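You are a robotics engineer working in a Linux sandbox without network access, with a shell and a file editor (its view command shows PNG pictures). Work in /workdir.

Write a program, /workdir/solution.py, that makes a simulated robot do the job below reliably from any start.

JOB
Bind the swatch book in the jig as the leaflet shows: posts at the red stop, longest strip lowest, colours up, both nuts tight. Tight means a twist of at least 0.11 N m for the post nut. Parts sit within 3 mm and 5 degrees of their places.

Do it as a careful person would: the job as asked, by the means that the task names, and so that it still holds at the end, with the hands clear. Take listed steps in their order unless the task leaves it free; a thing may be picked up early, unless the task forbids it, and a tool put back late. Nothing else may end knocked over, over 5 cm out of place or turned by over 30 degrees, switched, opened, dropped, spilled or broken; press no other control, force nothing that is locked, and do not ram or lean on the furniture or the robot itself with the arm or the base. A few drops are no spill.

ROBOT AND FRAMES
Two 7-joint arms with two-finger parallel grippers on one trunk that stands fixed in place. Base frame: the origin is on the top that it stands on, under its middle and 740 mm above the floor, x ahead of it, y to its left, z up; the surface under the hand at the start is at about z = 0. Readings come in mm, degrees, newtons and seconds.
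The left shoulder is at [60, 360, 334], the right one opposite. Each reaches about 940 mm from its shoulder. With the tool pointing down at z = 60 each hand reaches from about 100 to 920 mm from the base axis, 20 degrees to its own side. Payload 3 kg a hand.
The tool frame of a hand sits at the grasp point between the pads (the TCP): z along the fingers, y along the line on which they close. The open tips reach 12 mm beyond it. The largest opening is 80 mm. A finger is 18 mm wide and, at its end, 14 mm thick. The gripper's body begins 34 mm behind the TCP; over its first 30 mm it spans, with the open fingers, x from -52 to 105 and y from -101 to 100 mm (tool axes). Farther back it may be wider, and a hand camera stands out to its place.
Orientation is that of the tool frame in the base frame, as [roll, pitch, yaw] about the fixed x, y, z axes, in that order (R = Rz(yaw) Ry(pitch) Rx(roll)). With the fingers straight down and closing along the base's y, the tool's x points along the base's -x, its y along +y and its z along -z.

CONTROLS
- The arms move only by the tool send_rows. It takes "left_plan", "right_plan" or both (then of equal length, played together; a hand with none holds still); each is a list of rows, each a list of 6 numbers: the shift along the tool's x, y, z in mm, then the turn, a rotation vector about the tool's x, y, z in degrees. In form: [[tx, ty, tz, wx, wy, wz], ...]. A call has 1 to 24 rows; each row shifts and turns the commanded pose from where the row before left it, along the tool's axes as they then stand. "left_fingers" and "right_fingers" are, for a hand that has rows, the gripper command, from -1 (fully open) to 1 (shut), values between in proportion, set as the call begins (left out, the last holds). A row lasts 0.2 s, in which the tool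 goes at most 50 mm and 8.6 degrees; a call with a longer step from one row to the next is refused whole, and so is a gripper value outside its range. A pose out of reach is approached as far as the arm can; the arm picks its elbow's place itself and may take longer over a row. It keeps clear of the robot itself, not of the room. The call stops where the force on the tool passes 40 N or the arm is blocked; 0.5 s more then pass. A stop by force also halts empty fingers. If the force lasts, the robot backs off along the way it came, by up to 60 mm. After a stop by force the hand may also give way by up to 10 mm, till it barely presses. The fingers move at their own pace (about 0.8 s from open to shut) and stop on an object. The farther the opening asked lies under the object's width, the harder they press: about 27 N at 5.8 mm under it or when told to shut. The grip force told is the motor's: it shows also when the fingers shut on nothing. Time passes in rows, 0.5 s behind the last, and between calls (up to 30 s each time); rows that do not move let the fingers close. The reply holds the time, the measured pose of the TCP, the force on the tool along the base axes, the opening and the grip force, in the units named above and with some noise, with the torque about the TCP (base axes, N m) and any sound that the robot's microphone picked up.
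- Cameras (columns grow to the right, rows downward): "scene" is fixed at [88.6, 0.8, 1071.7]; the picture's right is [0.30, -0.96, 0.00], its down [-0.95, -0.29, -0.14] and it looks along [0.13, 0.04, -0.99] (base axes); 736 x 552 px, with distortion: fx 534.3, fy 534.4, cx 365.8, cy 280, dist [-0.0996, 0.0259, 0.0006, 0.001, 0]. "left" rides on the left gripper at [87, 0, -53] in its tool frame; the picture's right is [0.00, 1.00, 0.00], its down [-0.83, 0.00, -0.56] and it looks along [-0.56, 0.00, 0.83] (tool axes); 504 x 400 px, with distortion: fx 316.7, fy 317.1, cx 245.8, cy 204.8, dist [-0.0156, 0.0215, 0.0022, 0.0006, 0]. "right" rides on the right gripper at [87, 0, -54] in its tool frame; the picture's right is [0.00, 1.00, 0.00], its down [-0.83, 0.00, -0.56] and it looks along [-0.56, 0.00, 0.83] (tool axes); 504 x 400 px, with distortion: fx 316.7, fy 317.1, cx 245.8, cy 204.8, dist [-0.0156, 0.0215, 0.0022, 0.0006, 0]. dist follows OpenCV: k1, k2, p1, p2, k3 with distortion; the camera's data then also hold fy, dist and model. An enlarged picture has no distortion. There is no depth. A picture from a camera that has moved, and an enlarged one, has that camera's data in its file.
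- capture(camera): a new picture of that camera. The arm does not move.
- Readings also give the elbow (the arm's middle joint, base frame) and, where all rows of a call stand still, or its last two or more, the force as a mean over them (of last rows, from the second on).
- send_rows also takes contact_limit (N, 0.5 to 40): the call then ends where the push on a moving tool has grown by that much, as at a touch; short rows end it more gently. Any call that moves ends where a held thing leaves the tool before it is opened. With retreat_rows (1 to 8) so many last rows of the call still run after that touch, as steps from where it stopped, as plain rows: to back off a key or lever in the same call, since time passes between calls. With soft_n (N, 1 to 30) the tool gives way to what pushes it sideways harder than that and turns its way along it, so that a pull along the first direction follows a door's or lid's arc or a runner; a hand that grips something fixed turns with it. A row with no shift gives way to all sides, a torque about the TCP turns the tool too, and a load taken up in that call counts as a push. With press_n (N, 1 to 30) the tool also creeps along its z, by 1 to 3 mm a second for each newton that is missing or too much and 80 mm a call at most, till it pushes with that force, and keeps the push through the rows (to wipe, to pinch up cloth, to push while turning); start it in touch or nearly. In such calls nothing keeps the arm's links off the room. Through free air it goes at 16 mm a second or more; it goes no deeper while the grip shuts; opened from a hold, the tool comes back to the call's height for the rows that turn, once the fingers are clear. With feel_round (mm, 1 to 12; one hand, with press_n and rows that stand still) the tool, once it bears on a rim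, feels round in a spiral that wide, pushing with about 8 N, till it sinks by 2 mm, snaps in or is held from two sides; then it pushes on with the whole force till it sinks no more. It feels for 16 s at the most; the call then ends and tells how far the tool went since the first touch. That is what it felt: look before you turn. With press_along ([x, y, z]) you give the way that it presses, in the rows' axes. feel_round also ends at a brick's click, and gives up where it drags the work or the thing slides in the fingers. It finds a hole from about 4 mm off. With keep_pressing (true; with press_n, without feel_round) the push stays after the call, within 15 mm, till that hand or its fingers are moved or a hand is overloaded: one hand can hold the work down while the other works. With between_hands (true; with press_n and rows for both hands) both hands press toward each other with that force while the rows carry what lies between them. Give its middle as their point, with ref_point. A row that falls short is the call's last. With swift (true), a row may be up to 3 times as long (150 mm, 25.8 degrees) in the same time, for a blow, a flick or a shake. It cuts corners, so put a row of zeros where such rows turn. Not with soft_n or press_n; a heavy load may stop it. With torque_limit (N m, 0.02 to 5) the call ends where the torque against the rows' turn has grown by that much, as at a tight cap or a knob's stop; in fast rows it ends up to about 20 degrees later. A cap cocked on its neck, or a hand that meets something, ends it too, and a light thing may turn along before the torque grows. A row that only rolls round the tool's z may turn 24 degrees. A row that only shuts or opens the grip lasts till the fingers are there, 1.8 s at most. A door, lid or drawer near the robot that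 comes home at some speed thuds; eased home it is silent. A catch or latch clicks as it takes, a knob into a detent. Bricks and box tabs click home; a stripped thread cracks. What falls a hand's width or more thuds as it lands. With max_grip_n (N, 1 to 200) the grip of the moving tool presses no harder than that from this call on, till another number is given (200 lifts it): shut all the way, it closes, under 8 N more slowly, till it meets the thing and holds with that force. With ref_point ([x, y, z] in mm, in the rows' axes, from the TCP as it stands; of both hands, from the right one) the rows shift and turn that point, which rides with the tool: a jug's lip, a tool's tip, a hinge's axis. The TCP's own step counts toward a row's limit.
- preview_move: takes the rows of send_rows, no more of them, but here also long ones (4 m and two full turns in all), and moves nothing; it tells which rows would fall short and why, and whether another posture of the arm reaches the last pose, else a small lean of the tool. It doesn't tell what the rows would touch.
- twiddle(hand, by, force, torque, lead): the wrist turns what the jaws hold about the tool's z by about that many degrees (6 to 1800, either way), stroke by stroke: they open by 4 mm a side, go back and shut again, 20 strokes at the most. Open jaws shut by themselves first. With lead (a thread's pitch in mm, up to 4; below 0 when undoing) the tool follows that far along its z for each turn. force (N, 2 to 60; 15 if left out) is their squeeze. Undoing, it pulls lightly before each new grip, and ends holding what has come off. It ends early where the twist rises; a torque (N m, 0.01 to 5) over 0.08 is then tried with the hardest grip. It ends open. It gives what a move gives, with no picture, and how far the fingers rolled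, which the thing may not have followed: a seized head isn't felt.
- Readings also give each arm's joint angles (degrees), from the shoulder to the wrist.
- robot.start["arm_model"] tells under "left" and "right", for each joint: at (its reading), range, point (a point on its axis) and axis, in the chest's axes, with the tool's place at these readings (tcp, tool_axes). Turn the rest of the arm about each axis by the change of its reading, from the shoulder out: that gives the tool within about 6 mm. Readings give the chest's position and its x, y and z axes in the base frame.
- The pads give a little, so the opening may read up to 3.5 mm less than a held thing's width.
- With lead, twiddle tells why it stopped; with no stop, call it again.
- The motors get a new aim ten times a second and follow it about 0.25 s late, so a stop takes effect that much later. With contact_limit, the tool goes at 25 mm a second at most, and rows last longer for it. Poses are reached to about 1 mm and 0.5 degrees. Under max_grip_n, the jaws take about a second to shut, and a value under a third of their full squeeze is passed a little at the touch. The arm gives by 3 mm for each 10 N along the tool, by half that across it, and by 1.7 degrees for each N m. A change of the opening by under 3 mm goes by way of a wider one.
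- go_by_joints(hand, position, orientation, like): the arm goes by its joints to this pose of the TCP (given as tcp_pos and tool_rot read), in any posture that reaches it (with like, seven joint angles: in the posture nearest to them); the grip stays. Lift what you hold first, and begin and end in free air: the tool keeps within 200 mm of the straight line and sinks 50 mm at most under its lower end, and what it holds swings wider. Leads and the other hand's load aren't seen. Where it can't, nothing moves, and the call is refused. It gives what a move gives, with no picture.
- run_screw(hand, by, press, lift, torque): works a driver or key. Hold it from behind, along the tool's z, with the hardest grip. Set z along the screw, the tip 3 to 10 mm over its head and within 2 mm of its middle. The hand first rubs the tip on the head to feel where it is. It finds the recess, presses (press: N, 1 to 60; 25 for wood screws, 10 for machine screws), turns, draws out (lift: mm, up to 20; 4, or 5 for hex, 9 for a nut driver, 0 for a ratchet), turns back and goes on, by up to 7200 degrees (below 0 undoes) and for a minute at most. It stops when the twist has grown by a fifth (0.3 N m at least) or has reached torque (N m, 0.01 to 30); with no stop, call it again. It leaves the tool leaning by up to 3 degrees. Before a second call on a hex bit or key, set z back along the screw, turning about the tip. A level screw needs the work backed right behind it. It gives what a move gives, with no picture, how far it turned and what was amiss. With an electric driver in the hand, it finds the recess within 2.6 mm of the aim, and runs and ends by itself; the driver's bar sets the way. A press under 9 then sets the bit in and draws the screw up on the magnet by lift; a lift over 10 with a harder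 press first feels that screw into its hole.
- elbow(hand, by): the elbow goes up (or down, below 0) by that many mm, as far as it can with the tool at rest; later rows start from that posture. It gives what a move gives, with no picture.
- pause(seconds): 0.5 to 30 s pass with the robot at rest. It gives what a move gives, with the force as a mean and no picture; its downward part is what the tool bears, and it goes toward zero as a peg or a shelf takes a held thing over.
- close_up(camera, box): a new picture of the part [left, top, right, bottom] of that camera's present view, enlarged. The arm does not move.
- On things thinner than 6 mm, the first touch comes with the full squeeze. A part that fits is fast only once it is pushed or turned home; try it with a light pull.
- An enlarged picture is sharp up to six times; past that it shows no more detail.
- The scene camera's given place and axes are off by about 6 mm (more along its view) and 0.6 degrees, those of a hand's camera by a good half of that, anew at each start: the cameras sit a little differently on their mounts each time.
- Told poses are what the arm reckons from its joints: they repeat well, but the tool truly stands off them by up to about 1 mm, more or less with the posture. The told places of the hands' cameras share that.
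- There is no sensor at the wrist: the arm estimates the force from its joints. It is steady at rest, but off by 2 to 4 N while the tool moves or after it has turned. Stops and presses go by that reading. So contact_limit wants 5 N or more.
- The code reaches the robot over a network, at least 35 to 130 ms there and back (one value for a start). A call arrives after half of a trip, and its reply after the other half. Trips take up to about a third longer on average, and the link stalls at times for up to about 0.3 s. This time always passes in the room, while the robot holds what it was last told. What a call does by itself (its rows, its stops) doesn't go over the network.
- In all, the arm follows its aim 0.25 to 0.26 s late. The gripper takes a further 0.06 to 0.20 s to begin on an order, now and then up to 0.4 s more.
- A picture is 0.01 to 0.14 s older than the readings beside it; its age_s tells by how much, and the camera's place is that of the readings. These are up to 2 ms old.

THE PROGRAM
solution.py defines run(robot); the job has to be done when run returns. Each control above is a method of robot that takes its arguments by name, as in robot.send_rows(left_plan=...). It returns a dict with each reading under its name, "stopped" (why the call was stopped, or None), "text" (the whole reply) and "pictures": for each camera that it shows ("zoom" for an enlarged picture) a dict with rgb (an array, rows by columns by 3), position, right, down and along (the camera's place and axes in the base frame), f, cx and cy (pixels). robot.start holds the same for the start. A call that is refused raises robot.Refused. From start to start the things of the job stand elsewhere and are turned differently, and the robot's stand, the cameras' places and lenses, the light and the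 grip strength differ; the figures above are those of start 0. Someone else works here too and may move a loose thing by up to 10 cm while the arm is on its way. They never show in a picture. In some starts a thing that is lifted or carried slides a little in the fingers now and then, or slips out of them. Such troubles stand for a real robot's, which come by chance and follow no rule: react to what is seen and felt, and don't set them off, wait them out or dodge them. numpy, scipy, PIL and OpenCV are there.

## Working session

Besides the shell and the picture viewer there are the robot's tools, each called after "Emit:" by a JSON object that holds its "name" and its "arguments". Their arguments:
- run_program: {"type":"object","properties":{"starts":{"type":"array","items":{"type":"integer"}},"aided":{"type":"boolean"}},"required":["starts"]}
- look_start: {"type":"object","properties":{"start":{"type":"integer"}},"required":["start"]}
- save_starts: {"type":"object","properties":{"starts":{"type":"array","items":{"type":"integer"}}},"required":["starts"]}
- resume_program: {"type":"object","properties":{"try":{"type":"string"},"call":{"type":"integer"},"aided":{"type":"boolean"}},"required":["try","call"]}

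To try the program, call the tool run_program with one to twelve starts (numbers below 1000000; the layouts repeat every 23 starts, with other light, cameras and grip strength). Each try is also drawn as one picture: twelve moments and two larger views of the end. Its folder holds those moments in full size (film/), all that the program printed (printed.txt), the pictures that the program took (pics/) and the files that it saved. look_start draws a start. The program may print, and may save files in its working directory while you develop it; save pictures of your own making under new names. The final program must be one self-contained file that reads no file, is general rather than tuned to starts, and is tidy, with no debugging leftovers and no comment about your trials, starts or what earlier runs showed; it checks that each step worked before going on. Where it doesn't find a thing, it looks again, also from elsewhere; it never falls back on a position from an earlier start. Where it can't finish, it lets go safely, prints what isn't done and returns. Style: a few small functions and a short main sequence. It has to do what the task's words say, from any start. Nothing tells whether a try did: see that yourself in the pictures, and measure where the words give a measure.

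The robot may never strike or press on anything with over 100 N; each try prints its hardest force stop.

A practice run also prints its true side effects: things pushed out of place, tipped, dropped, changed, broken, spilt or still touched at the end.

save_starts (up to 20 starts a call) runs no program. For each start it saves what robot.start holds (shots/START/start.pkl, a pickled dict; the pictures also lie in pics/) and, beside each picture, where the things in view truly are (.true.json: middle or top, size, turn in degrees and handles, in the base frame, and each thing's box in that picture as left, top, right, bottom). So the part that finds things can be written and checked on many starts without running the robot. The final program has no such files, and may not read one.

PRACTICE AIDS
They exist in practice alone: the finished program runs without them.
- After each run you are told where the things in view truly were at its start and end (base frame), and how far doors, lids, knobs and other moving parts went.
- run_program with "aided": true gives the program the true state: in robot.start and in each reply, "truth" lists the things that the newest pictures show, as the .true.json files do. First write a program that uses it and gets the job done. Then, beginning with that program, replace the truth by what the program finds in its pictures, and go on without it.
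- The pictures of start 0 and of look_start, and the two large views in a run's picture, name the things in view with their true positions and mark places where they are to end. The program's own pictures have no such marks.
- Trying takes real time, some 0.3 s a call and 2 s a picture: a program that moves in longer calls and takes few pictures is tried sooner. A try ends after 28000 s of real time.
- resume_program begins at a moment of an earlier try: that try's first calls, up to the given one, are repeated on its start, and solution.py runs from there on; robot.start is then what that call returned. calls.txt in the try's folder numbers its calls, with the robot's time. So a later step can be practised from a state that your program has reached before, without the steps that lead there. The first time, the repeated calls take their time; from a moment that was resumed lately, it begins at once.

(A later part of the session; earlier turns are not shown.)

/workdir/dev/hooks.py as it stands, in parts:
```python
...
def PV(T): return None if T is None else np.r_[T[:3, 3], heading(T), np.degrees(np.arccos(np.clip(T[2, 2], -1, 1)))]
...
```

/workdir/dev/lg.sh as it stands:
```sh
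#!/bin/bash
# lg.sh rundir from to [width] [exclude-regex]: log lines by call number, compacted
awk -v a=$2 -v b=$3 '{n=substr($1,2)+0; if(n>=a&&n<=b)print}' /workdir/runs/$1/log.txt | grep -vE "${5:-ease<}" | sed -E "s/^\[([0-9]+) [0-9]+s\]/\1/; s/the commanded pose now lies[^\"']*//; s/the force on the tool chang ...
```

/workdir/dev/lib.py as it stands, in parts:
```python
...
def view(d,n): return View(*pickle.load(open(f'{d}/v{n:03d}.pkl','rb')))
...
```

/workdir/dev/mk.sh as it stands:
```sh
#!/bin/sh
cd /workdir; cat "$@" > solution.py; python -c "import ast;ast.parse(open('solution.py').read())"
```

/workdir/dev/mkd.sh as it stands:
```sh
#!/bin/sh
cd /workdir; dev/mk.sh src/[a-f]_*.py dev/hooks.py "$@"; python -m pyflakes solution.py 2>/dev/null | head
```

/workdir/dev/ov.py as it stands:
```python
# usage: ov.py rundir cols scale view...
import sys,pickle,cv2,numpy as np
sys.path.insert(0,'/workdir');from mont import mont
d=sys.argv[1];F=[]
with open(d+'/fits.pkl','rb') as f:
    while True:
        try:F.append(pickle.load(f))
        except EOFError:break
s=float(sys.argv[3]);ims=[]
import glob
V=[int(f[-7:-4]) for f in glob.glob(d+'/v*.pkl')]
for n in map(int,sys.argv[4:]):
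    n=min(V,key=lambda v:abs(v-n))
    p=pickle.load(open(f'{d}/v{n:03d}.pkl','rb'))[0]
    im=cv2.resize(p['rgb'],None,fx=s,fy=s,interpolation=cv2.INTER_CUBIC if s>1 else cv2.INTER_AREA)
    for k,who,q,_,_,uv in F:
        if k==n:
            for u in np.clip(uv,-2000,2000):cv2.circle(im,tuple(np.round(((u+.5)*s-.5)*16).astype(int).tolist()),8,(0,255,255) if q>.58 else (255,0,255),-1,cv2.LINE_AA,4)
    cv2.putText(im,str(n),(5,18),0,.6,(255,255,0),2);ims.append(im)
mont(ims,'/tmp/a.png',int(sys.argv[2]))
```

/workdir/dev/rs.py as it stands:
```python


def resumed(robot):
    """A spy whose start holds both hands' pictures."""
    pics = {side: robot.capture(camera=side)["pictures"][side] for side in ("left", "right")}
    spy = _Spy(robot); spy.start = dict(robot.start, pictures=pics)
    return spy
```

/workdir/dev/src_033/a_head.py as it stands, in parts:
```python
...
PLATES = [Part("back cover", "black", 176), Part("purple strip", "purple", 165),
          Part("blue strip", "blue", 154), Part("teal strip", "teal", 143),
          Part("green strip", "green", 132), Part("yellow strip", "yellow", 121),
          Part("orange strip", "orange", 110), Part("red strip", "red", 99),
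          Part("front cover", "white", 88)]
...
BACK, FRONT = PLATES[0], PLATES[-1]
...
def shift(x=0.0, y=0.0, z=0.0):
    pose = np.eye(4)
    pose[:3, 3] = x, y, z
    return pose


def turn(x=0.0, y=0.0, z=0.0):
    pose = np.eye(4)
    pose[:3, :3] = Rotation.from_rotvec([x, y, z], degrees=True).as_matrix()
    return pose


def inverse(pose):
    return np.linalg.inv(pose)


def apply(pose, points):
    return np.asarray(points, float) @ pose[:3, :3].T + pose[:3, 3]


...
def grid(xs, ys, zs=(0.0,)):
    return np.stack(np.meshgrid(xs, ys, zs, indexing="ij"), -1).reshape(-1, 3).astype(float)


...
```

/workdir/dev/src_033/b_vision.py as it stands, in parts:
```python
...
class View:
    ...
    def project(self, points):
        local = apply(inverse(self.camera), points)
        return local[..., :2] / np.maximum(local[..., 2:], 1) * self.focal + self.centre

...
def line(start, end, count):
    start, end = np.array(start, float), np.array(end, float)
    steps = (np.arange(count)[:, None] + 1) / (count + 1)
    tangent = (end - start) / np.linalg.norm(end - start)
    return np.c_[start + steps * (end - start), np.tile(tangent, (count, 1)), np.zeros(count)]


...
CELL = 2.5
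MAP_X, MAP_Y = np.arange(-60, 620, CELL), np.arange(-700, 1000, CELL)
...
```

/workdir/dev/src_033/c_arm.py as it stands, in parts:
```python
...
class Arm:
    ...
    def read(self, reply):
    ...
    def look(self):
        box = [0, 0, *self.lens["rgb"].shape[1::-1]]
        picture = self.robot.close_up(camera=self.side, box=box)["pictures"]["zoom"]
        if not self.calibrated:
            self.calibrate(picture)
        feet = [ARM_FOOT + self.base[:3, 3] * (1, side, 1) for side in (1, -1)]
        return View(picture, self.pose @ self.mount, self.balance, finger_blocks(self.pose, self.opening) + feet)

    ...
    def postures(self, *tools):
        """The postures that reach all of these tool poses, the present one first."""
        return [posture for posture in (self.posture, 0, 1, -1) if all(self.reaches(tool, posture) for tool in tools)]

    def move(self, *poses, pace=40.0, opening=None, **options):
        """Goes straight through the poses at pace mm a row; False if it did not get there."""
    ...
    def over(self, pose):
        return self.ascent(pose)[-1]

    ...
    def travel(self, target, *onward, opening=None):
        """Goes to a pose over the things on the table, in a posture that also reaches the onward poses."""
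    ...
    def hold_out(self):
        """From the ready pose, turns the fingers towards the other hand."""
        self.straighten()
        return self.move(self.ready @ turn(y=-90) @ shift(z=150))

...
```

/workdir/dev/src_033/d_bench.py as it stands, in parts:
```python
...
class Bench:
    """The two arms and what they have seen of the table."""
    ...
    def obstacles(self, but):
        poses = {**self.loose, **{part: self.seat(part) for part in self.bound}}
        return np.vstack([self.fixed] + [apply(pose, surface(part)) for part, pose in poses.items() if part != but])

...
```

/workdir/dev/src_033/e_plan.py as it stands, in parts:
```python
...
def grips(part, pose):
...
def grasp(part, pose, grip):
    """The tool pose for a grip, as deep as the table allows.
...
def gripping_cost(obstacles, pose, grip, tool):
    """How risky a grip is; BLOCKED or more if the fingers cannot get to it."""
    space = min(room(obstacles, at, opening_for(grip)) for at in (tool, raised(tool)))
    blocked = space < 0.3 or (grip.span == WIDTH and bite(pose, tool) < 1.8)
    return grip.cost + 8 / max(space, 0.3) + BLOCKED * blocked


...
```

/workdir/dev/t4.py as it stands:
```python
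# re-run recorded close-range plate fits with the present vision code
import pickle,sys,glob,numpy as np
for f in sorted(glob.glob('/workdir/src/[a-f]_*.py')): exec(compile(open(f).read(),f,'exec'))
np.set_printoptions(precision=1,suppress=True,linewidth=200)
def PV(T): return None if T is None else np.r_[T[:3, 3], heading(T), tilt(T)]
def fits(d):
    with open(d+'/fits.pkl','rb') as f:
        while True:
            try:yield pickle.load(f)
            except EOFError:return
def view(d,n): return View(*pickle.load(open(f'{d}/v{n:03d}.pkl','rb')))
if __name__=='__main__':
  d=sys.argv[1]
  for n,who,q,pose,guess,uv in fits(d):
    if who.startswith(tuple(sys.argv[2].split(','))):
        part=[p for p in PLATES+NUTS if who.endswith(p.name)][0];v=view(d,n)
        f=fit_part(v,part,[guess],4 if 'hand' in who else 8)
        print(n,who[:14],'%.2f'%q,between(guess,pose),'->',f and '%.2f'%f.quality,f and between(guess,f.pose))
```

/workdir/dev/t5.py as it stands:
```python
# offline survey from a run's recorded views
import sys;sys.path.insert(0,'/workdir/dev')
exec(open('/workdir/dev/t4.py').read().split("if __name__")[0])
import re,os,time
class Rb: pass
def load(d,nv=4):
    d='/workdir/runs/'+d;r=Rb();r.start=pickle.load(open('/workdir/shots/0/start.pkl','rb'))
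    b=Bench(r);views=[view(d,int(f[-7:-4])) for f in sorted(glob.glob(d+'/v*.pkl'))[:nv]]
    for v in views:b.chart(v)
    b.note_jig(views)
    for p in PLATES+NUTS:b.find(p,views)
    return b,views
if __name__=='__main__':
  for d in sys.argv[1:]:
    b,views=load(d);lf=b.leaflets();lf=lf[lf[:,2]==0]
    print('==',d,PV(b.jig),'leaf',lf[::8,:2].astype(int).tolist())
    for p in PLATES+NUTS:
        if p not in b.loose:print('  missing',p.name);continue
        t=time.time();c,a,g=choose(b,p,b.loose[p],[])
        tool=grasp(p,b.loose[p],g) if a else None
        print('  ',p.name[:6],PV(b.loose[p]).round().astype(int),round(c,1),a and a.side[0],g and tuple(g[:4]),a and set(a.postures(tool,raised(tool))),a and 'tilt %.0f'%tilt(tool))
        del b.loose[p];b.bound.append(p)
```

```bash
cd /workdir && dev/lg.sh 033_start38 426 470 200 "ease<|swing|lift|q 0\.[0-5]" | tail -32; cat > /tmp/t.py <<'E'
exec(open('/workdir/dev/t5.py').read().split("if __name__=='__main__':\n  for")[0])
b,views=load('033_start38',5)
for p in PLATES[:-1]: b.loose.pop(p,None); b.bound.append(p)
pose=shift(167.2,265.1,3)@turn(z=169.5); b.loose[FRONT]=pose
obs=b.obstacles(FRONT)
for g in grips(FRONT,pose):
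    if g.depth!=7: continue
    tool=grasp(FRONT,pose,g)
    ps=[(a.side,set(a.postures(tool,a.over(tool)))) for a in b.arms if a.postures(tool,a.over(tool))]
    P=apply(inverse(tool),obs);P[:,1]=abs(P[:,1]);d=np.maximum(np.array((-52,-1,-200))-P,P-np.array((110,101,-34))).max(1)
    print(g[:3],round(gripping_cost(obs,pose,g,tool)),ps,round(d.min()),obs[d.argmin()], 'r',round(np.hypot(*(tool[:2,3]-(60,360)))))
im=np.dstack([b.ground['table']*0,b.ground['table'],b.ground['paper']])*200
for x,y,z in b.fixed:
    if z<13: 
        i,j=int((x-MAP_X[0])/CELL),int((y-MAP_Y[0])/CELL)
        if 0<=i<len(MAP_X) and 0<=j<len(MAP_Y): im[i,j]=(255,0,0)
im=cv2.resize(np.uint8(im[::-1,::-1]),None,fx=2,fy=2,interpolation=0)
cv2.imwrite('/tmp/a.png',np.vstack([im,cv2.resize(np.hstack([np.uint8(np.clip(v.rgb[...,::-1],0,255)) for v in views[:3]]),(im.shape[1],360))]))
E
python /tmp/t.py
```

```text
436 FIT <genexpr> view 430 [167.34 263.09 6.55 169.95 1.55] q 1.00 moved [0.28 -0.54 -2.45 -0.98 1.2 1.94]
436 FIT <genexpr> view 434 [168.49 261.42 6.82 169.46 1.69] q 1.00 moved [1.77 -1.08 -2.18 1.32 1.06 1.47]
436 >> choose front cover -> (89.9 left0 (76.0 0 0 7 50.0 3.3))
437 glide<travel r [240.7 -671.7 300.0] [179.8 -0.1 120.3] w 80.0 q [-9 -46 -48 152 -35 68 29] 
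438 glide<change_posture l [286.0 629.8 134.1] [-179.8 0.1 127.1] w 80.0 q [-52 -9 2 165 1 24 -104] 
441 glide<travel l [225.0 237.1 90.1] [178.5 -0.7 -10.3] w 80.0 q [72 4 -43 161 -164 -15 3] 
442 FIT <genexpr> view 442 [168.11 264.96 2.67 169.52 0.46] q 0.91 moved [1.1 -3.5 -4.05 -1.73 -0.8 0.04]
442 >> choose front cover -> (76.7 left-1 (76.0 0 0 7 50.0 3.3))
443 pick<fetch l [200.3 259.6 39.8] [-179.3 -0.1 -10.6] w 56.1 q [28 11 -10 168 -140 -2 -32] 
444 FIT <genexpr> view 444 [167.33 264.77 2.58 169.6 0.48] q 0.94 moved [0.74 0.33 -0.75 -0.08 -0.3 0.07]
449 pick<fetch l [198.0 259.1 12.1] [180.0 0.1 -10.7] w 55.8 q [13 19 6 165 -148 4 -24] {cl8} 
450 fingers<pick l [198.2 258.9 12.2] [-179.9 0.5 -10.7] w 49.3 q [14 19 5 165 -147 3 -24] 
451 pick<fetch l [197.9 259.0 41.6] [-179.8 0.5 -10.7] w 49.3 q [28 11 -10 168 -140 -3 -32] 
452 FIT <genexpr> view 452 [167.4 264.43 31.92 170.01 1.21] q 1.00 moved [-0.45 0.39 -0.73 -0.05 1.11 0.41]
452 >> pick left-1 front cover -> [-30.89 0.36 9.94 -0.71 178.4 ]
452 >> free_spot left-1 front cover -> [160. 180. 3. 180. 0.]
453 glide<travel l [191.6 179.9 21.7] [179.8 1.4 -0.5] w 49.3 q [42 18 -7 160 -127 -4 -18] 
454 set_down<deliver l [190.7 180.5 13.4] [179.8 1.7 -0.5] w 49.3 q [37 20 -2 160 -129 -2 -16] {cl8} 
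455 fingers<let_go l [191.7 180.1 13.6] [179.5 1.3 -1.0] w 58.3 q [36 20 0 160 -130 -2 -16] 
456 >> set_down left-1 front cover -> None
458 FIT <genexpr> view 458 [160.41 181.31 2.73 179.35 0.23] q 1.00 moved [-0.41 -1.31 -0.27 -0.21 -0.09 -0.65]
458 >> choose front cover -> (18.3 left-1 (52.0 0 0 7 50.0 0.9))
459 glide<travel l [169.2 180.9 89.3] [179.9 0.1 -0.3] w 80.0 q [111 8 -62 160 -154 -17 24] 
460 FIT <genexpr> view 460 [160.61 181.11 2.93 179.51 0.34] q 0.98 moved [-0.2 0.2 -0.23 -0.09 0.23 0.16]
460 >> choose front cover -> (18.2 left-1 (52.0 0 0 7 50.0 0.9))
461 pick<fetch l [167.4 181.1 39.5] [-179.3 -0.4 -1.0] w 56.1 q [67 14 -25 164 -129 -6 -8] 
462 FIT <genexpr> view 462 [159.97 180.98 2.46 179.38 0.41] q 0.98 moved [0.63 0.13 -0.77 -0.08 -0.01 -0.13]
467 pick<fetch l [168.6 181.6 12.2] [-179.8 -0.1 -0.4] w 56.1 q [40 20 1 161 -135 1 -5] {cl8} 
468 fingers<pick l [168.4 181.7 12.2] [-179.9 -0.2 -0.7] w 49.0 q [40 20 2 161 -135 1 -5] 
469 pick<fetch l [167.7 181.2 41.6] [-179.7 -0.3 -0.8] w 49.0 q [65 12 -25 166 -122 -6 -18] 
470 FIT <genexpr> view 470 [158.6 181.43 32.19 179.1 0.72] q 0.93 moved [0.7 -0.88 -0.45 -0.12 -0.11 -0.19]
470 >> pick left-1 front cover -> [-9.15 -0.05 9.36 0.1 179.55]
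(np.float64(28.0), 0, 0) 1028 [] -40 [150.1 307.8 120. ] r 130
(np.float64(28.0), 0, -20) 1038 [] -25 [160.5 332.9  80. ] r 131
(np.float64(28.0), 0, 20) 1038 [] -40 [150.1 307.8 120. ] r 128
(np.float64(28.0), 180, 0) 1028 [] -40 [150.1 307.8 120. ] r 130
(np.float64(28.0), 180, -20) 1038 [] -31 [150.1 307.8  80. ] r 128
(np.float64(28.0), 180, 20) 1038 [] -40 [150.1 307.8 120. ] r 131
(np.float64(36.0), 0, 0) 1027 [] -36 [160.5 332.9 120. ] r 136
(np.float64(36.0), 0, -20) 1037 [] -17 [160.5 332.9  80. ] r 138
(np.float64(36.0), 0, 20) 1037 [] -40 [150.1 307.8 120. ] r 135
(np.float64(36.0), 180, 0) 1027 [] -40 [150.1 307.8 120. ] r 136
(np.float64(36.0), 180, -20) 1037 [] -34 [150.1 307.8  80. ] r 135
(np.float64(36.0), 180, 20) 1037 [] -40 [150.1 307.8 120. ] r 138
(np.float64(44.0), 0, 0) 1027 [] -33 [160.5 332.9  80. ] r 143
(np.float64(44.0), 0, -20) 1037 [] -11 [280.8 330.7  25. ] r 145
(np.float64(44.0), 0, 20) 1037 [] -40 [150.1 307.8 120. ] r 142
(np.float64(44.0), 180, 0) 1027 [] -40 [150.1 307.8 120. ] r 143
(np.float64(44.0), 180, -20) 1037 [] -37 [150.1 307.8 120. ] r 142
(np.float64(44.0), 180, 20) 1037 [] -40 [150.1 307.8 120. ] r 145
(np.float64(52.0), 0, 0) 1028 [] -25 [160.5 332.9  80. ] r 150
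(np.float64(52.0), 0, -20) 1038 [] -12 [293.3 330.7  25. ] r 152
(np.float64(52.0), 0, 20) 1038 [] -40 [150.1 307.8 120. ] r 149
(np.float64(52.0), 180, 0) 1028 [] -40 [150.1 307.8 120. ] r 150
(np.float64(52.0), 180, -20) 1038 [] -40 [150.1 307.8 120. ] r 149
(np.float64(52.0), 180, 20) 1038 [] -40 [150.1 307.8 120. ] r 152
(np.float64(60.0), 0, 0) 1028 [('left', {-1})] -17 [160.5 332.9  80. ] r 157
(np.float64(60.0), 0, -20) 1038 [] -10 [293.3 330.7  25. ] r 159
(np.float64(60.0), 0, 20) 1038 [] -40 [150.1 307.8 120. ] r 156
(np.float64(60.0), 180, 0) 1028 [('left', {1})] -40 [150.1 307.8 120. ] r 157
(np.float64(60.0), 180, -20) 1038 [] -40 [150.1 307.8  80. ] r 156
(np.float64(60.0), 180, 20) 1038 [] -36 [160.5 332.9 120. ] r 159
(np.float64(68.0), 0, 0) 1029 [('left', {-1})] -9 [160.5 332.9  80. ] r 164
(np.float64(68.0), 0, -20) 1039 [] -7 [293.3 330.7  25. ] r 166
(np.float64(68.0), 0, 20) 1039 [] -40 [150.1 307.8 120. ] r 163
(np.float64(68.0), 180, 0) 1029 [('left', {1})] -40 [150.1 307.8 120. ] r 164
(np.float64(68.0), 180, -20) 1039 [] -40 [150.1 307.8  80. ] r 163
(np.float64(68.0), 180, 20) 1039 [] -31 [160.5 332.9 120. ] r 166
(np.float64(76.0), 0, 0) 14 [('left', {-1})] -1 [160.5 332.9  80. ] r 171
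(np.float64(76.0), 0, -20) 1040 [] -4 [293.3 330.7  25. ] r 173
(np.float64(76.0), 0, 20) 1040 [] -40 [150.1 307.8 160. ] r 170
(np.float64(76.0), 180, 0) 1030 [('left', {1})] -40 [150.1 307.8 120. ] r 171
(np.float64(76.0), 180, -20) 1040 [] -40 [150.1 307.8  80. ] r 170
(np.float64(76.0), 180, 20) 1040 [] -24 [160.5 332.9 120. ] r 173
```

View /tmp/a.png

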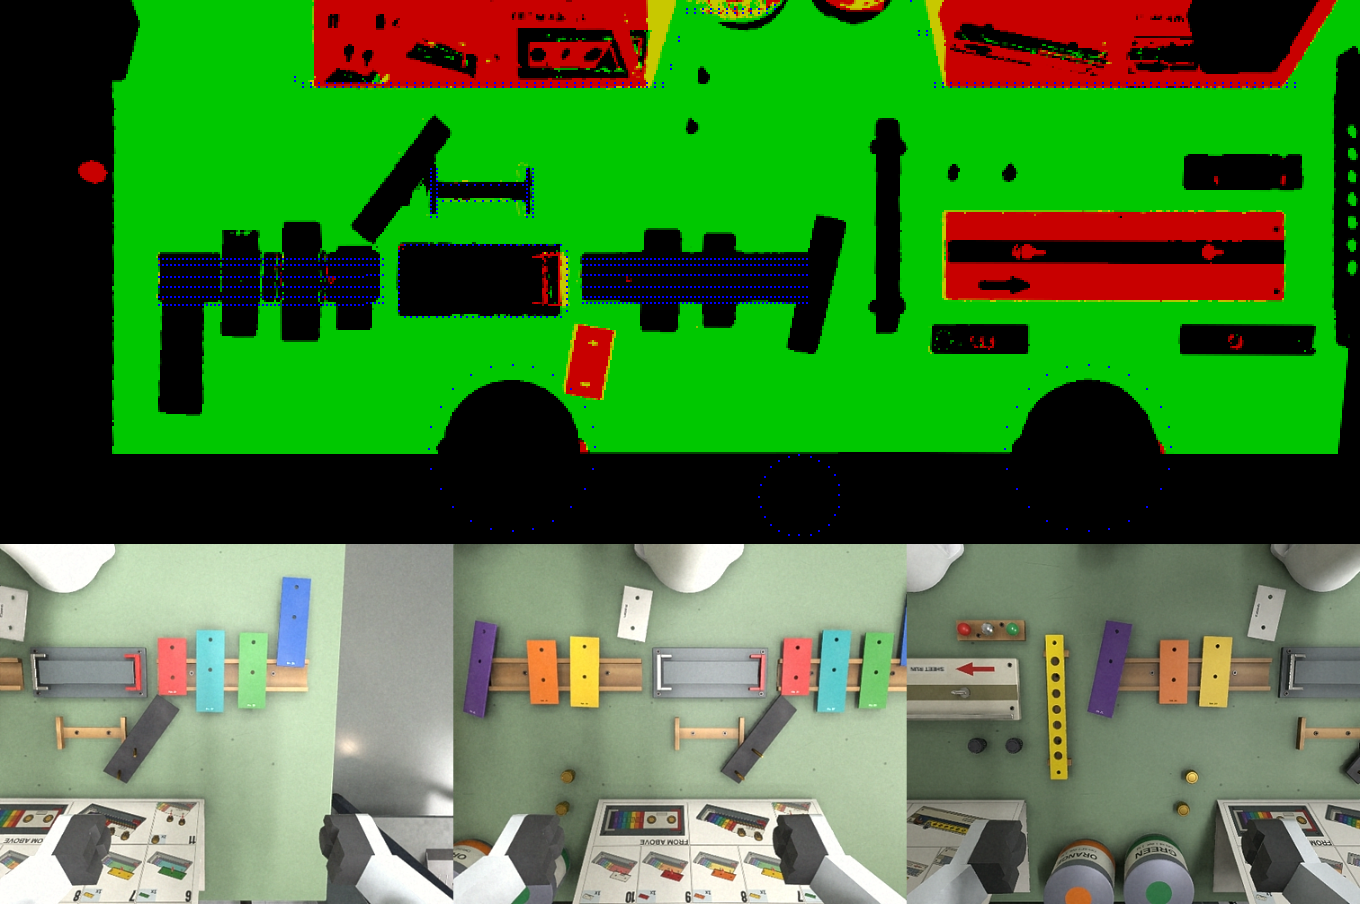

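```bash
cd /workdir && cat > dev/x3.py <<'E'


def run(robot):
    robot = resumed(robot); bench = Bench(robot); left, right = bench.arms
    left.look(); right.look()
    left.travel(left.ready, opening=80); right.travel(right.ready, opening=80)
    right.hold_out()
    right.move(right.pose @ shift(z=-140))
    out = []
    cam = right.pose @ right.mount
    aim = apply(cam, (0, 0, 330))
    print(PV(right.pose), cam, aim)
    def snap():
        v = right.look(); out.append((v.n, left.pose.copy()))
    p = shift(*(aim - (0, 0, 50) - left.pose[:3, 3])) @ left.pose
    for yaw in (0, 90):
        left.move(p @ turn(z=yaw), opening=50); snap()
    left.move(p); left.move(left.ready); left.hold_out(); snap()
    _pk.dump(out, open('poses.pkl', 'wb'))
    left.move(left.pose @ shift(z=-60), left.ready); right.move(right.ready)
E
dev/mkd.sh dev/rs.py dev/x3.py; head -3 runs/033_start40/calls.txt
```

```text
1 6.2 s send_rows
2 7.5 s send_rows
3 10.8 s send_rows
```

Emit:
{"name": "resume_program", "arguments": {"try": "033_start40", "call": 1}}

```text
start 40: the program ran to its end; ended at 50 s after 23 calls; force stops 0; side effects: none; picture: runs/034_start40/film.png
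truly, at the start (base frame, mm): back cover middle [395.0, 445.0, 28.0], turned 173.0 degrees; colour strip middle [316.0, -9.0, 11.0], turned -8.0 degrees; colour strip middle [279.0, 789.0, 14.0], turned -2.0 degrees; colour strip middle [270.0, 625.0, 14.0], turned 0.0 degrees; colour strip middle [270.0, 700.0, 14.0], turned 0.0 degrees; colour strip middle [270.0, 175.0, 14.0], turned 0.0 degrees; colour strip middle [267.0, 93.0, 14.0], turned -3.0 degrees; colour strip middle [270.0, 550.0, 14.0], turned 0.0 degrees; front cover middle [303.0, 245.0, 13.0], turned -2.0 degrees; post nut middle [419.0, 260.0, 12.0], turned -77.0 degrees; post nut middle [378.0, 174.0, 12.0], turned 174.0 degrees; leaflet middle [604.0, 400.0, 133.0], turned -90.0 degrees; green ink can middle [635.0, 70.0, 46.0], turned -87.0 degrees; orange ink can middle [645.0, -65.0, 46.0], turned -80.0 degrees; keeper bar middle [335.0, -110.0, 15.0], turned 0.0 degrees; thumb nut middle [400.0, -190.0, 13.0], turned 180.0 degrees
truly, at the end (base frame, mm): back cover middle [395.0, 445.0, 28.0], turned 173.0 degrees; colour strip middle [316.0, -9.0, 11.0], turned -8.0 degrees; colour strip middle [279.0, 789.0, 14.0], turned -2.0 degrees; colour strip middle [270.0, 625.0, 14.0], turned 0.0 degrees; colour strip middle [270.0, 700.0, 14.0], turned 0.0 degrees; colour strip middle [270.0, 175.0, 14.0], turned 0.0 degrees; colour strip middle [267.0, 93.0, 14.0], turned -3.0 degrees; colour strip middle [270.0, 550.0, 14.0], turned 0.0 degrees; front cover middle [303.0, 245.0, 13.0], turned -2.0 degrees; post nut middle [419.0, 260.0, 12.0], turned -77.0 degrees; post nut middle [378.0, 174.0, 12.0], turned 174.0 degrees; thumb nut middle [400.0, -190.0, 13.0], turned 180.0 degrees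; thumb nut middle [400.0, -258.0, 13.0], turned 180.0 degrees; keeper bar middle [335.0, -110.0, 15.0], turned 0.0 degrees; green ink can middle [635.0, 70.0, 46.0], turned -87.0 degrees; leaflet middle [604.0, -390.0, 133.0], turned -90.0 degrees
[ 460.2 -169.7  329.4   89.7   90. ] [[  -1.     -0.      0.    460.21]
 [   0.     -0.56    0.83 -226.27]
 [  -0.      0.83    0.56  246.  ]
 [   0.      0.      0.      1.  ]] [460.92  46.86 431.2 ]
```

```bash
cd /workdir && cat > /tmp/t.py <<'E'
exec(open('/workdir/dev/lib.py').read())
d='/workdir/runs/034_start40';ims=[]
BOXES=eval(sys.argv[1])
for n,pose in pickle.load(open(d+'/poses.pkl','rb')):
    v=view(d,n);k=2
    im=np.ascontiguousarray(cv2.resize(np.uint8(np.clip(pickle.load(open(f'{d}/v{n:03d}.pkl','rb'))[0]['rgb'],0,255)),None,fx=k,fy=k,interpolation=cv2.INTER_CUBIC)[...,::-1])
    for (lo,hi),c in zip(BOXES,[(0,0,255),(0,255,0),(255,0,0),(0,255,255)]):
        C=grid(*zip(lo,hi));U=(v.project(apply(pose,C))+.5)*k-.5
        for i in range(8):
            for j in range(i):
                if (C[i]!=C[j]).sum()==1: cv2.line(im,tuple(U[i].astype(int).tolist()),tuple(U[j].astype(int).tolist()),c,1,cv2.LINE_AA)
    ims.append(im[:,200:860])
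cv2.imwrite('/tmp/a.png',np.hstack(ims))
E
python /tmp/t.py "[((-52,-101,-64),(105,101,-34))]"
```

```text
(no output)
```

View /tmp/a.png

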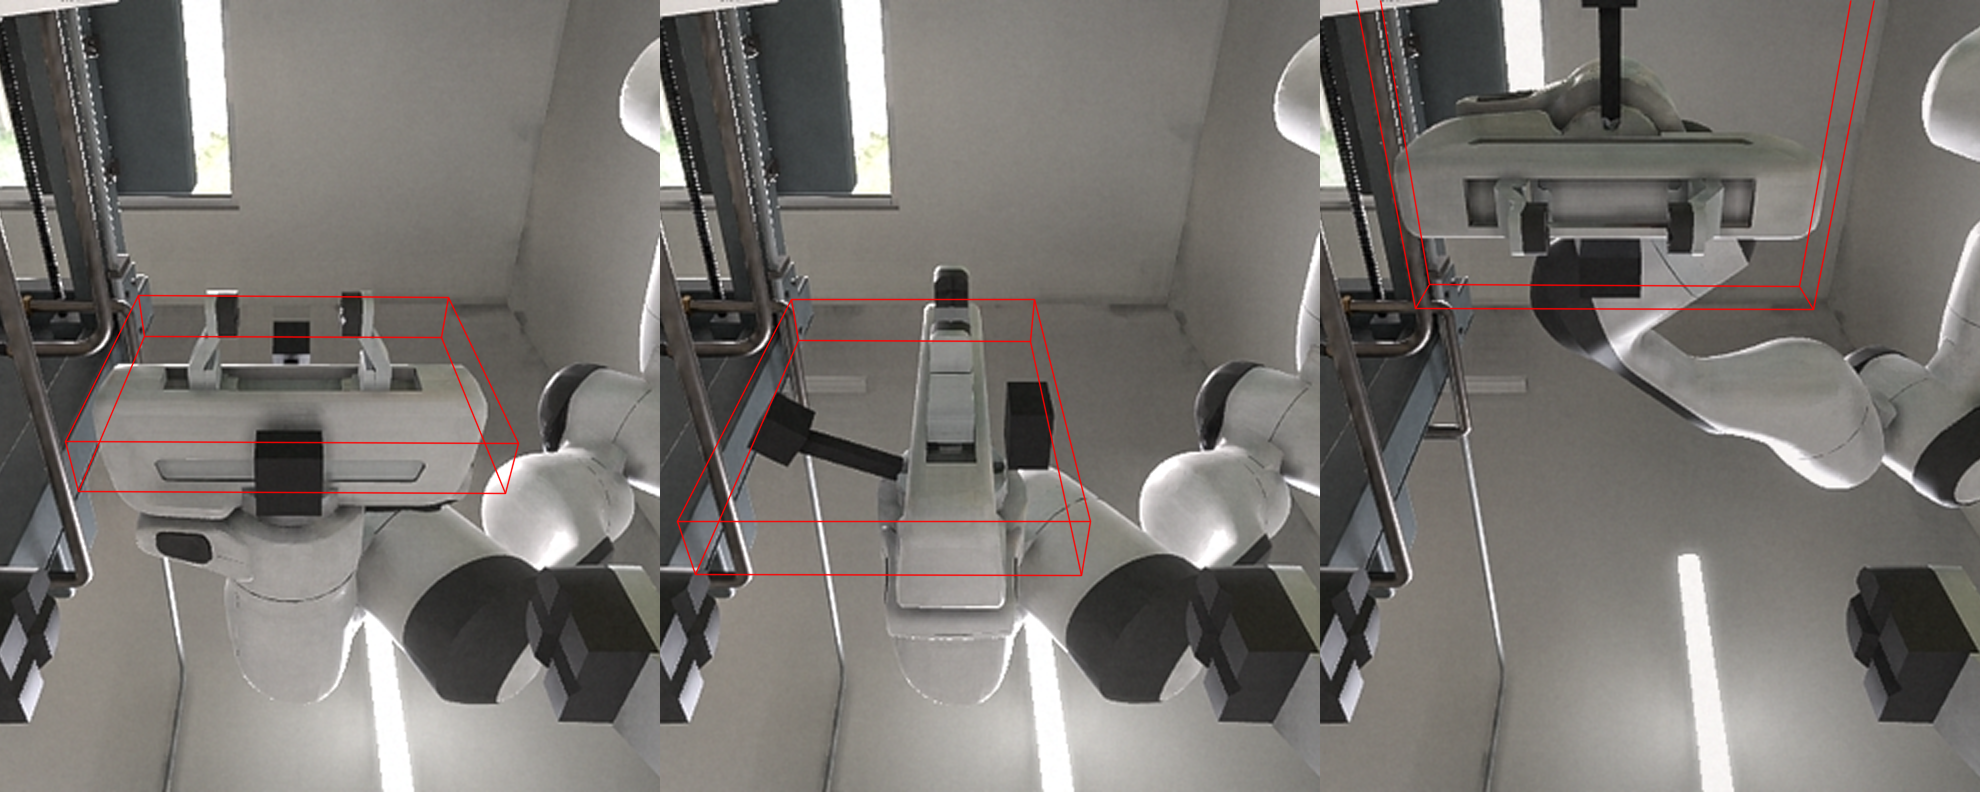

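```bash
cd /workdir && dev/lg.sh 033_start19 39 135 190 "ease<|swing|lift|q 0\.[0-3]" | grep -vE "FIT.*\[ *2[67].\... +-(22|31|32)|FIT.*\[ *1[45]|nut" | head -90
```

```text
39 FIT <genexpr> view 39 [270.89 150.34 14.89 -179.71 0.38] q 0.97 moved [-1.98 -4.12 2.53 -0.22 0.42 0.67]
39 FIT <genexpr> view 39 [271.22 0.65 19.51 89.95 0.76] q 0.67 moved [0.41 -0.57 0.66 -0.73 -0.23 -0.1 ]
39 FIT <genexpr> view 39 [271.24 0.65 19.49 89.93 0.72] q 0.68 moved [0.42 -0.59 0.64 -0.69 -0.21 -0.12]
39 >> bind back cover -> None
39 ===== purple strip
39 >> choose purple strip -> (73.5 right0 (50.5 0 0 7 50.0 1.9))
40 glide<change_posture r [285.8 -90.5 134.3] [179.7 0.2 -142.7] w 79.9 q [37 -9 14 165 6 24 8] 
43 glide<travel r [320.1 -373.4 95.8] [-177.4 -1.4 45.6] w 79.9 q [-52 15 54 150 155 -23 -21] 
44 glide<travel r [258.2 -416.2 89.3] [-177.0 -1.7 6.3] w 79.9 q [-82 10 70 161 159 -16 1] 
45 FIT <genexpr> view 45 [258.37 -406.36 12.8 -173.37 18.46] q 0.92 moved [1.87 1. 0.14 -0.27 -0.1 0.12]
45 >> choose purple strip -> (74.2 right1 (50.5 0 0 7 50.0 1.9))
46 pick<fetch r [225.3 -411.1 41.3] [-176.8 -1.8 5.8] w 56.0 q [-31 11 26 168 141 -2 27] 
47 FIT <genexpr> view 47 [258.26 -406.15 12.61 -173.29 17.76] q 0.95 moved [0.11 -0.07 -0.49 0.71 0.02 0.1 ]
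52 pick<fetch r [226.7 -409.7 14.9] [-176.9 -1.9 6.0] w 56.0 q [-12 17 6 165 148 3 19] {cl8} ["stopped in row 6 (right hand): LIMIT; "] STOP
53 fingers<pick r [226.7 -409.7 14.9] [-176.9 -1.9 6.0] w 47.7 q [-12 17 6 165 148 4 19] 
53 >> choose purple strip -> (19.0 right1 (58.5 0 0 7 50.0 1.1))
53 >> flattening right1 purple strip -> ([0. -40. 0. -0. 0.] [0. 0. 5. -0. 0.])
54 lay_flat<pick r [227.3 -449.8 17.4] [-176.9 -1.9 6.0] w 47.7 q [-23 17 8 164 137 2 22] {cl15} 
55 fingers<let_go r [226.8 -447.1 17.7] [-176.9 -1.9 6.0] w 54.7 q [-22 17 8 164 138 2 22] 
56 >> lay_flat right1 purple strip -> True
56 >> pick right1 purple strip -> None
56 >> choose purple strip -> (31.4 right1 (50.5 0 0 7 50.0 1.9))
57 glide<travel r [240.7 -457.5 90.2] [179.7 0.2 6.8] w 79.7 q [-96 12 81 164 140 -19 17] 
58 FIT <genexpr> view 58 [258.86 -444.78 2. -173.39 0.33] q 1.00 moved [-0.18 -1.46 -1. 0.27 -0.19 -0.1 ]
58 >> choose purple strip -> (30.4 right1 (50.5 0 0 7 50.0 1.9))
59 pick<fetch r [226.9 -447.7 39.0] [179.8 0.1 6.4] w 55.6 q [-18 12 9 166 135 -3 29] 
60 FIT <genexpr> view 60 [259.39 -444.55 2.65 -173.41 0.38] q 1.00 moved [-0.55 -0.17 -0.73 0.08 0.04 -0.02]
65 pick<fetch r [228.0 -448.0 23.7] [179.2 0.1 6.4] w 55.6 q [-6 16 -4 164 141 0 23] {cl8} ["stopped in row 3 (right hand): LIMIT; "] STOP
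66 pick<fetch r [226.8 -448.4 39.7] [-179.7 0.0 7.0] w 55.6 q [-22 12 13 167 132 -3 32] 
66 >> pick right1 purple strip -> None
66 >> choose purple strip -> (41.6 right1 (50.5 0 0 7 50.0 1.9))
67 glide<travel r [240.8 -456.0 90.2] [179.5 0.1 6.4] w 79.7 q [-87 8 70 162 151 -17 4] 
68 FIT <genexpr> view 68 [258.9 -444.91 2.26 -173.35 0.56] q 1.00 moved [0.52 0.29 -1.1 0.16 -0.09 0.05]
68 >> choose purple strip -> (42.3 right1 (50.5 0 0 7 50.0 1.9))
69 pick<fetch r [227.8 -447.6 39.3] [179.6 0.0 6.6] w 55.6 q [-11 11 5 168 129 -2 38] 
70 FIT <genexpr> view 70 [259.33 -444.71 2.45 -173.43 0.2 ] q 1.00 moved [-0.45 -0.15 -1.1 -0.38 0.09 -0.08]
75 pick<fetch r [227.5 -448.1 24.0] [179.4 0.1 6.6] w 55.6 q [-2 16 -6 165 136 2 29] {cl8} ["stopped in row 3 (right hand): LIMIT; "] STOP
76 pick<fetch r [227.9 -448.6 38.7] [179.9 0.3 6.6] w 55.6 q [-13 11 7 168 127 -2 39] 
76 >> pick right1 purple strip -> None
76 >> choose purple strip -> (53.6 right1 (50.5 0 0 7 50.0 1.9))
77 glide<travel r [240.7 -455.0 90.7] [179.8 0.1 6.7] w 79.7 q [-85 8 67 161 154 -17 0] 
78 FIT <genexpr> view 78 [259.04 -444.82 2.19 -173.38 0.45] q 1.00 moved [0.29 0.07 -1.08 0.26 -0.06 0.05]
78 >> choose purple strip -> (54.1 right1 (50.5 0 0 7 50.0 1.9))
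79 pick<fetch r [226.9 -447.9 39.3] [-180.0 0.1 6.7] w 55.6 q [-11 11 5 169 125 -1 42] 
80 FIT <genexpr> view 80 [259.13 -444.52 2.61 -173.43 0.24] q 0.96 moved [-0.13 -0.29 -0.87 -0.2 0.07 -0.05]
85 pick<fetch r [227.6 -448.4 24.1] [179.4 0.3 6.9] w 55.6 q [0 16 -7 166 135 2 32] {cl8} ["stopped in row 3 (right hand): LIMIT; "] STOP
86 pick<fetch r [227.1 -447.8 38.9] [179.8 0.5 6.2] w 55.6 q [-11 11 6 168 125 -2 43] 
86 >> pick right1 purple strip -> None
86 >> choose purple strip -> (65.8 right1 (50.5 0 0 7 50.0 1.9))
87 glide<travel r [240.6 -455.7 90.3] [179.7 -0.2 6.6] w 79.7 q [-92 9 75 163 148 -17 8] 
88 FIT <genexpr> view 88 [258.85 -444.71 2.2 -173.37 0.49] q 1.00 moved [0.3 0.16 -1.09 0.2 -0.14 0.06]
88 >> choose purple strip -> (66.3 right1 (50.5 0 0 7 50.0 1.9))
89 pick<fetch r [227.0 -447.9 40.1] [179.8 0.1 6.6] w 55.6 q [-10 10 4 169 125 -1 43] 
90 FIT <genexpr> view 90 [259.06 -444.77 2.47 -173.45 0.2 ] q 0.98 moved [-0.2 0.08 -1.1 -0.23 0.16 -0.08]
95 pick<fetch r [227.3 -448.4 24.2] [179.6 -0.1 6.7] w 55.6 q [0 16 -7 166 134 2 32] {cl8} ["stopped in row 3 (right hand): LIMIT; "] STOP
96 pick<fetch r [226.2 -448.2 38.5] [-179.7 0.8 6.2] w 55.6 q [-13 11 8 169 121 -2 47] 
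96 >> pick right1 purple strip -> None
96 >> choose purple strip -> (78.0 right1 (50.5 0 0 7 50.0 1.9))
97 glide<travel r [241.1 -455.3 90.7] [179.6 0.0 6.4] w 79.7 q [-94 10 79 163 144 -18 13] 
98 FIT <genexpr> view 98 [259.15 -444.5 2.1 -173.39 0.53] q 1.00 moved [-0.12 -0.27 -1.14 0.33 -0.05 0.05]
98 >> choose purple strip -> (78.0 right1 (50.5 0 0 7 50.0 1.9))
99 pick<fetch r [227.4 -447.3 39.5] [179.6 0.0 7.0] w 55.6 q [-17 12 8 166 136 -3 28] 
100 FIT <genexpr> view 100 [259.14 -444.42 2.74 -173.36 0.35] q 1.00 moved [-0. -0.08 -0.71 -0.16 0.07 0.03]
105 pick<fetch r [227.6 -448.3 23.9] [179.3 0.1 6.8] w 55.6 q [-6 16 -3 164 141 0 23] {cl8} ["stopped in row 3 (right hand): LIMIT; "] STOP
106 pick<fetch r [226.8 -447.8 39.4] [-180.0 -0.1 6.8] w 55.6 q [-19 12 10 167 134 -3 30] 
106 >> pick right1 purple strip -> None
106 >> choose purple strip -> (88.8 right1 (146.5 180 0 7 50.0 22.8))
107 glide<travel r [316.5 -439.1 89.5] [-179.7 -0.1 171.7] w 79.7 q [-75 24 71 155 126 -28 -126] 
108 glide<travel r [323.0 -437.6 89.5] [-179.7 -0.2 -173.6] w 79.7 q [-73 24 70 154 126 -29 -141] 
111 FIT <genexpr> view 111 [260.37 -444.65 2.72 -173.63 0.2 ] q 1.00 moved [-1.2 0.36 -0.56 -0.14 0.14 -0.28]
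111 >> choose purple strip -> (87.3 right1 (146.5 180 0 7 50.0 22.8))
112 pick<fetch r [323.8 -437.5 40.3] [180.0 0.2 -173.7] w 55.6 q [-35 21 29 150 137 -15 -152] 
113 FIT <genexpr> view 113 [260.29 -444.69 2.83 -173.64 0.23] q 0.87 moved [0.08 0.03 -0.32 -0.18 0.18 -0.01]
118 pick<fetch r [323.8 -438.0 12.7] [-180.0 0.2 -173.6] w 55.6 q [-22 25 17 150 132 -10 -145] {cl8} 
119 fingers<pick r [324.2 -437.7 12.7] [-180.0 0.2 -173.5] w 48.8 q [-22 25 17 150 132 -10 -145] 
120 pick<fetch r [323.5 -438.1 41.9] [-180.0 0.2 -173.6] w 48.8 q [-37 21 31 150 135 -15 -150] 
121 FIT <genexpr> view 121 [259.46 -445.27 32.37 -173.58 0.24] q 0.77 moved [0.15 0.28 -0.16 -0.24 -0.17 0.17]
121 >> pick right1 purple strip -> [64.47 0.01 9.3 179.98 179.73]
121 >> free_spot right1 purple strip -> [380. -380. 3. -90. 0.]
122 glide<change_posture r [222.8 -550.6 126.2] [-179.9 0.2 118.9] w 48.8 q [-113 7 69 152 164 -26 -149] 
129 glide<travel r [380.7 -316.0 90.3] [-179.6 0.2 -90.0] w 48.8 q [-4 -2 12 170 3 12 -84] 
130 glide<travel r [380.5 -316.3 21.6] [-179.6 0.2 -90.0] w 48.8 q [5 16 -2 166 -17 -2 -70] 
131 set_down<deliver r [379.9 -315.5 13.2] [-179.6 0.2 -90.0] w 48.8 q [7 18 -3 165 -17 -4 -69] {cl8} 
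132 fingers<let_go r [379.9 -315.5 13.1] [-179.6 0.2 -90.0] w 57.8 q [7 18 -3 165 -17 -4 -69] 
133 >> set_down right0 purple strip -> None
135 FIT <genexpr> view 135 [379.91 -379.72 2.25 -90. 0.31] q 0.99 moved [-0.28 -0.09 -0.75 -0.19 0.25 -0. ]
135 >> choose purple strip -> (19.7 right0 (34.5 180 20 7 50.0 13.4))
```

```bash
cd /workdir && python dev/ov.py runs/033_start19 3 1 45 58 60 | tail -1; dev/lg.sh 033_start19 172 215 190 "ease<|swing|lift|FIT" | head -40; echo; dev/lg.sh 033_start35 48 112 190 "ease<|swing|lift|FIT" | head -50
```

```text
172 >> bind purple strip -> None
172 ===== blue strip
172 >> choose blue strip -> (71.0 left0 (29.0 0 0 7 50.0 3.6))
173 glide<change_posture r [219.5 -166.8 125.4] [179.9 0.1 -141.0] w 79.7 q [-22 12 81 153 154 -27 -137] 
176 glide<travel r [239.7 -671.5 300.0] [-179.8 -0.1 119.9] w 79.7 q [-24 -38 -35 153 -24 62 20] 
177 glide<change_posture l [285.8 628.5 135.0] [-180.0 0.1 -117.2] w 79.9 q [-28 -10 -25 165 -10 24 20] 
180 glide<travel l [260.3 406.5 90.5] [177.1 1.5 2.6] w 79.9 q [-67 10 57 159 163 -19 8] 
181 >> choose blue strip -> (68.9 left1 (29.0 0 0 7 50.0 3.6))
182 pick<fetch l [228.3 401.5 41.0] [176.6 1.0 3.0] w 56.0 q [-33 13 31 166 141 -5 40] 
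188 pick<fetch l [228.7 401.0 14.6] [177.2 1.1 2.6] w 56.0 q [-8 18 7 164 144 1 37] {cl8} 
189 fingers<pick l [228.5 401.2 14.4] [177.3 1.0 2.7] w 22.5 q [-7 18 6 164 145 1 36] 
190 fingers<pick l [228.5 401.4 14.8] [177.3 0.8 2.6] w 56.2 q [-7 18 6 164 145 2 36] 
191 pick<fetch l [228.6 401.3 40.0] [177.1 1.2 2.6] w 56.2 q [-29 12 29 167 138 -4 43] 
191 >> pick left1 blue strip -> None
191 >> choose blue strip -> (76.3 left1 (77.0 180 0 3 50.0 5.2))
192 glide<travel l [315.2 412.9 90.3] [-177.5 -1.4 -155.0] w 79.9 q [-76 26 75 155 127 -28 -108] 
193 glide<travel l [276.6 403.8 89.7] [-176.3 -1.4 -177.2] w 79.9 q [-84 24 83 162 128 -26 -129] 
196 >> choose blue strip -> (81.4 left1 (77.0 180 0 7 50.0 1.2))
197 pick<fetch l [275.9 408.4 41.1] [-176.7 0.4 179.7] w 56.0 q [-41 16 41 162 126 -9 -127] 
203 pick<fetch l [275.9 407.4 14.3] [-177.4 0.1 179.7] w 55.8 q [-9 19 11 160 129 -1 -128] {cl8} 
204 fingers<pick l [275.6 406.6 15.9] [-177.5 0.1 179.8] w 2.7 q [-10 19 12 160 128 -2 -127] [ 'stopped in row 1 (left hand): the force on the tool passed its limit at 40 N (the readings are
205 fingers<pick l [275.4 406.7 16.0] [-177.5 0.1 179.8] w 2.7 q [-10 19 12 160 128 -2 -127] [] 
206 fingers<pick l [275.4 406.6 15.9] [-177.5 0.1 179.7] w 56.0 q [-10 19 12 160 128 -2 -127] [] 
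207 pick<fetch l [276.0 408.8 42.0] [-176.9 0.1 179.8] w 56.0 q [-44 16 45 164 120 -10 -120] [] 
207 >> pick left1 blue strip -> None
207 >> choose blue strip -> (82.3 left1 (29.0 0 0 7 50.0 3.6))
208 glide<travel l [310.9 428.6 89.4] [177.7 -0.2 -22.6] w 79.9 q [-59 16 49 150 154 -23 -8] [] 
209 glide<travel l [257.4 415.3 89.0] [177.3 -0.1 -0.4] w 79.9 q [-71 8 58 160 164 -17 1] [] 
210 >> choose blue strip -> (20.2 left1 (45.0 0 0 3 50.0 6.0))
211 pick<fetch l [242.9 396.3 51.6] [179.7 -0.2 0.4] w 56.0 q [-23 10 28 167 138 -6 47] [] 

48 >> bind back cover -> None
48 ===== purple strip
48 >> choose purple strip -> (15.3 left1 (82.5 0 0 7 50.0 1.4))
49 glide<change_posture l [274.5 213.1 113.2] [-179.8 -0.2 -133.8] w 79.8 q [-36 23 83 155 132 -31 -43] 
50 glide<change_posture l [220.5 167.0 127.5] [179.9 0.2 141.5] w 79.8 q [-28 23 92 157 133 -33 -113] 
53 glide<travel l [271.3 -102.5 89.7] [-174.3 -0.8 1.6] w 79.8 q [54 20 11 132 -12 34 -103] 
54 >> choose purple strip -> (65.0 left0 (34.5 0 0 7 50.0 3.5))
55 glide<travel l [223.8 -103.8 90.1] [-177.0 -1.3 1.9] w 79.8 q [57 18 13 137 -13 29 -97] 
56 >> choose purple strip -> (65.0 left0 (34.5 0 0 7 50.0 3.5))
57 pick<fetch l [224.5 -105.8 41.2] [-176.8 -2.0 1.9] w 55.8 q [59 26 10 135 -18 24 -93] 
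63 pick<fetch l [224.5 -105.1 14.6] [-177.1 -1.3 1.9] w 55.8 q [60 30 8 134 -19 20 -93] {cl8} 
64 fingers<pick l [223.5 -105.2 15.5] [-176.9 -1.2 1.8] w 20.2 q [60 30 8 134 -19 20 -93] 
65 fingers<pick l [223.4 -104.8 15.5] [-176.8 -1.2 1.9] w 56.1 q [60 30 8 134 -19 21 -93] 
66 pick<fetch l [224.8 -105.3 39.9] [-177.1 -1.7 1.9] w 56.1 q [59 26 10 135 -18 23 -93] 
66 >> pick left0 purple strip -> None
66 >> choose purple strip -> (74.4 left0 (82.5 180 0 3 50.0 5.3))
67 glide<travel l [266.3 -103.4 89.6] [178.0 0.8 159.7] w 80.0 q [82 20 -15 135 7 27 42] 
68 glide<travel l [272.0 -103.7 89.8] [177.0 1.2 -178.2] w 80.0 q [86 20 -19 134 9 30 62] 
69 >> choose purple strip -> (74.0 left0 (74.5 180 20 7 50.0 10.6))
70 pick<fetch l [273.9 -108.1 41.5] [176.9 -20.1 -179.0] w 55.9 q [69 30 -7 123 30 43 38] 
76 pick<fetch l [265.0 -106.1 19.6] [177.0 -19.2 -179.3] w 55.9 q [71 33 -7 123 32 40 37] {cl8} ["stopped in row 6 (left hand): LIMIT; "] STOP
77 pick<fetch l [274.5 -107.8 41.0] [176.5 -19.9 -179.1] w 55.9 q [70 30 -8 122 30 44 38] 
77 >> pick left0 purple strip -> None
77 >> choose purple strip -> (77.2 left0 (34.5 180 0 7 50.0 3.5))
78 glide<travel l [226.0 -106.1 90.1] [177.0 0.3 179.9] w 80.0 q [87 18 -16 136 8 29 65] 
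79 >> choose purple strip -> (77.1 left0 (34.5 180 0 7 50.0 3.5))
80 pick<fetch l [225.2 -108.5 40.8] [177.2 -0.1 179.4] w 55.9 q [84 26 -12 134 11 23 62] 
86 pick<fetch l [224.2 -106.7 14.5] [177.1 -0.4 179.8] w 55.9 q [84 30 -11 133 15 20 60] {cl8} 
87 fingers<pick l [224.5 -106.9 14.0] [177.6 -0.5 179.7] w 46.6 q [84 30 -11 134 15 20 60] 
87 >> choose purple strip -> (15.3 left0 (34.5 180 0 7 50.0 3.5))
87 >> flattening left0 purple strip -> ([0. -32. 0. -0. 0.] [0. 0. 5. -0. 0.])
88 lay_flat<pick l [224.3 -138.9 15.5] [177.5 -0.5 179.7] w 46.6 q [84 33 -11 128 14 23 62] {cl15} 
89 fingers<let_go l [224.5 -138.9 15.4] [177.5 -0.5 179.7] w 55.6 q [84 33 -11 128 14 23 62] 
90 >> lay_flat left0 purple strip -> True
90 >> pick left0 purple strip -> None
90 >> choose purple strip -> (37.9 left0 (34.5 0 0 7 50.0 3.5))
91 glide<travel l [223.9 -139.4 89.9] [180.0 -0.5 14.3] w 79.6 q [56 21 15 132 -13 28 -85] 
92 glide<travel l [223.8 -139.6 89.9] [-179.7 -0.2 -0.6] w 79.6 q [52 22 18 132 -15 28 -98] 
93 >> choose purple strip -> (36.4 left0 (34.5 0 0 7 50.0 3.5))
94 pick<fetch l [225.1 -136.3 39.1] [179.9 0.1 0.0] w 55.6 q [54 29 15 131 -19 22 -95] 
100 pick<fetch l [224.9 -136.8 12.4] [179.9 0.0 0.0] w 55.6 q [58 33 12 129 -19 19 -95] {cl8} 
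101 fingers<pick l [224.9 -137.0 12.5] [180.0 0.0 0.0] w 48.8 q [58 33 12 129 -19 20 -95] [ 'stopped in row 1 (left hand): the force on the tool passed its limit at 40 N (the readings are fr
102 fingers<pick l [224.8 -136.9 12.7] [180.0 0.0 0.0] w 48.8 q [58 33 12 129 -19 19 -95] [] 
103 pick<fetch l [224.7 -136.9 42.3] [180.0 0.0 0.1] w 48.8 q [56 28 14 131 -18 22 -96] [] 
104 >> pick left0 purple strip -> [48.11 0.17 9.86 0.24 179.97]
105 glide<change_posture l [286.3 91.1 135.4] [-180.0 0.1 142.9] w 48.8 q [45 -9 6 165 2 24 11] [] 
111 glide<travel l [324.4 381.6 84.7] [180.0 0.0 -90.1] w 48.8 q [-39 15 42 150 151 -21 -61] [] 
112 >> look_at_book left1 purple strip -> [48.19 0.36 14.46 0.24 175.2 ]
```

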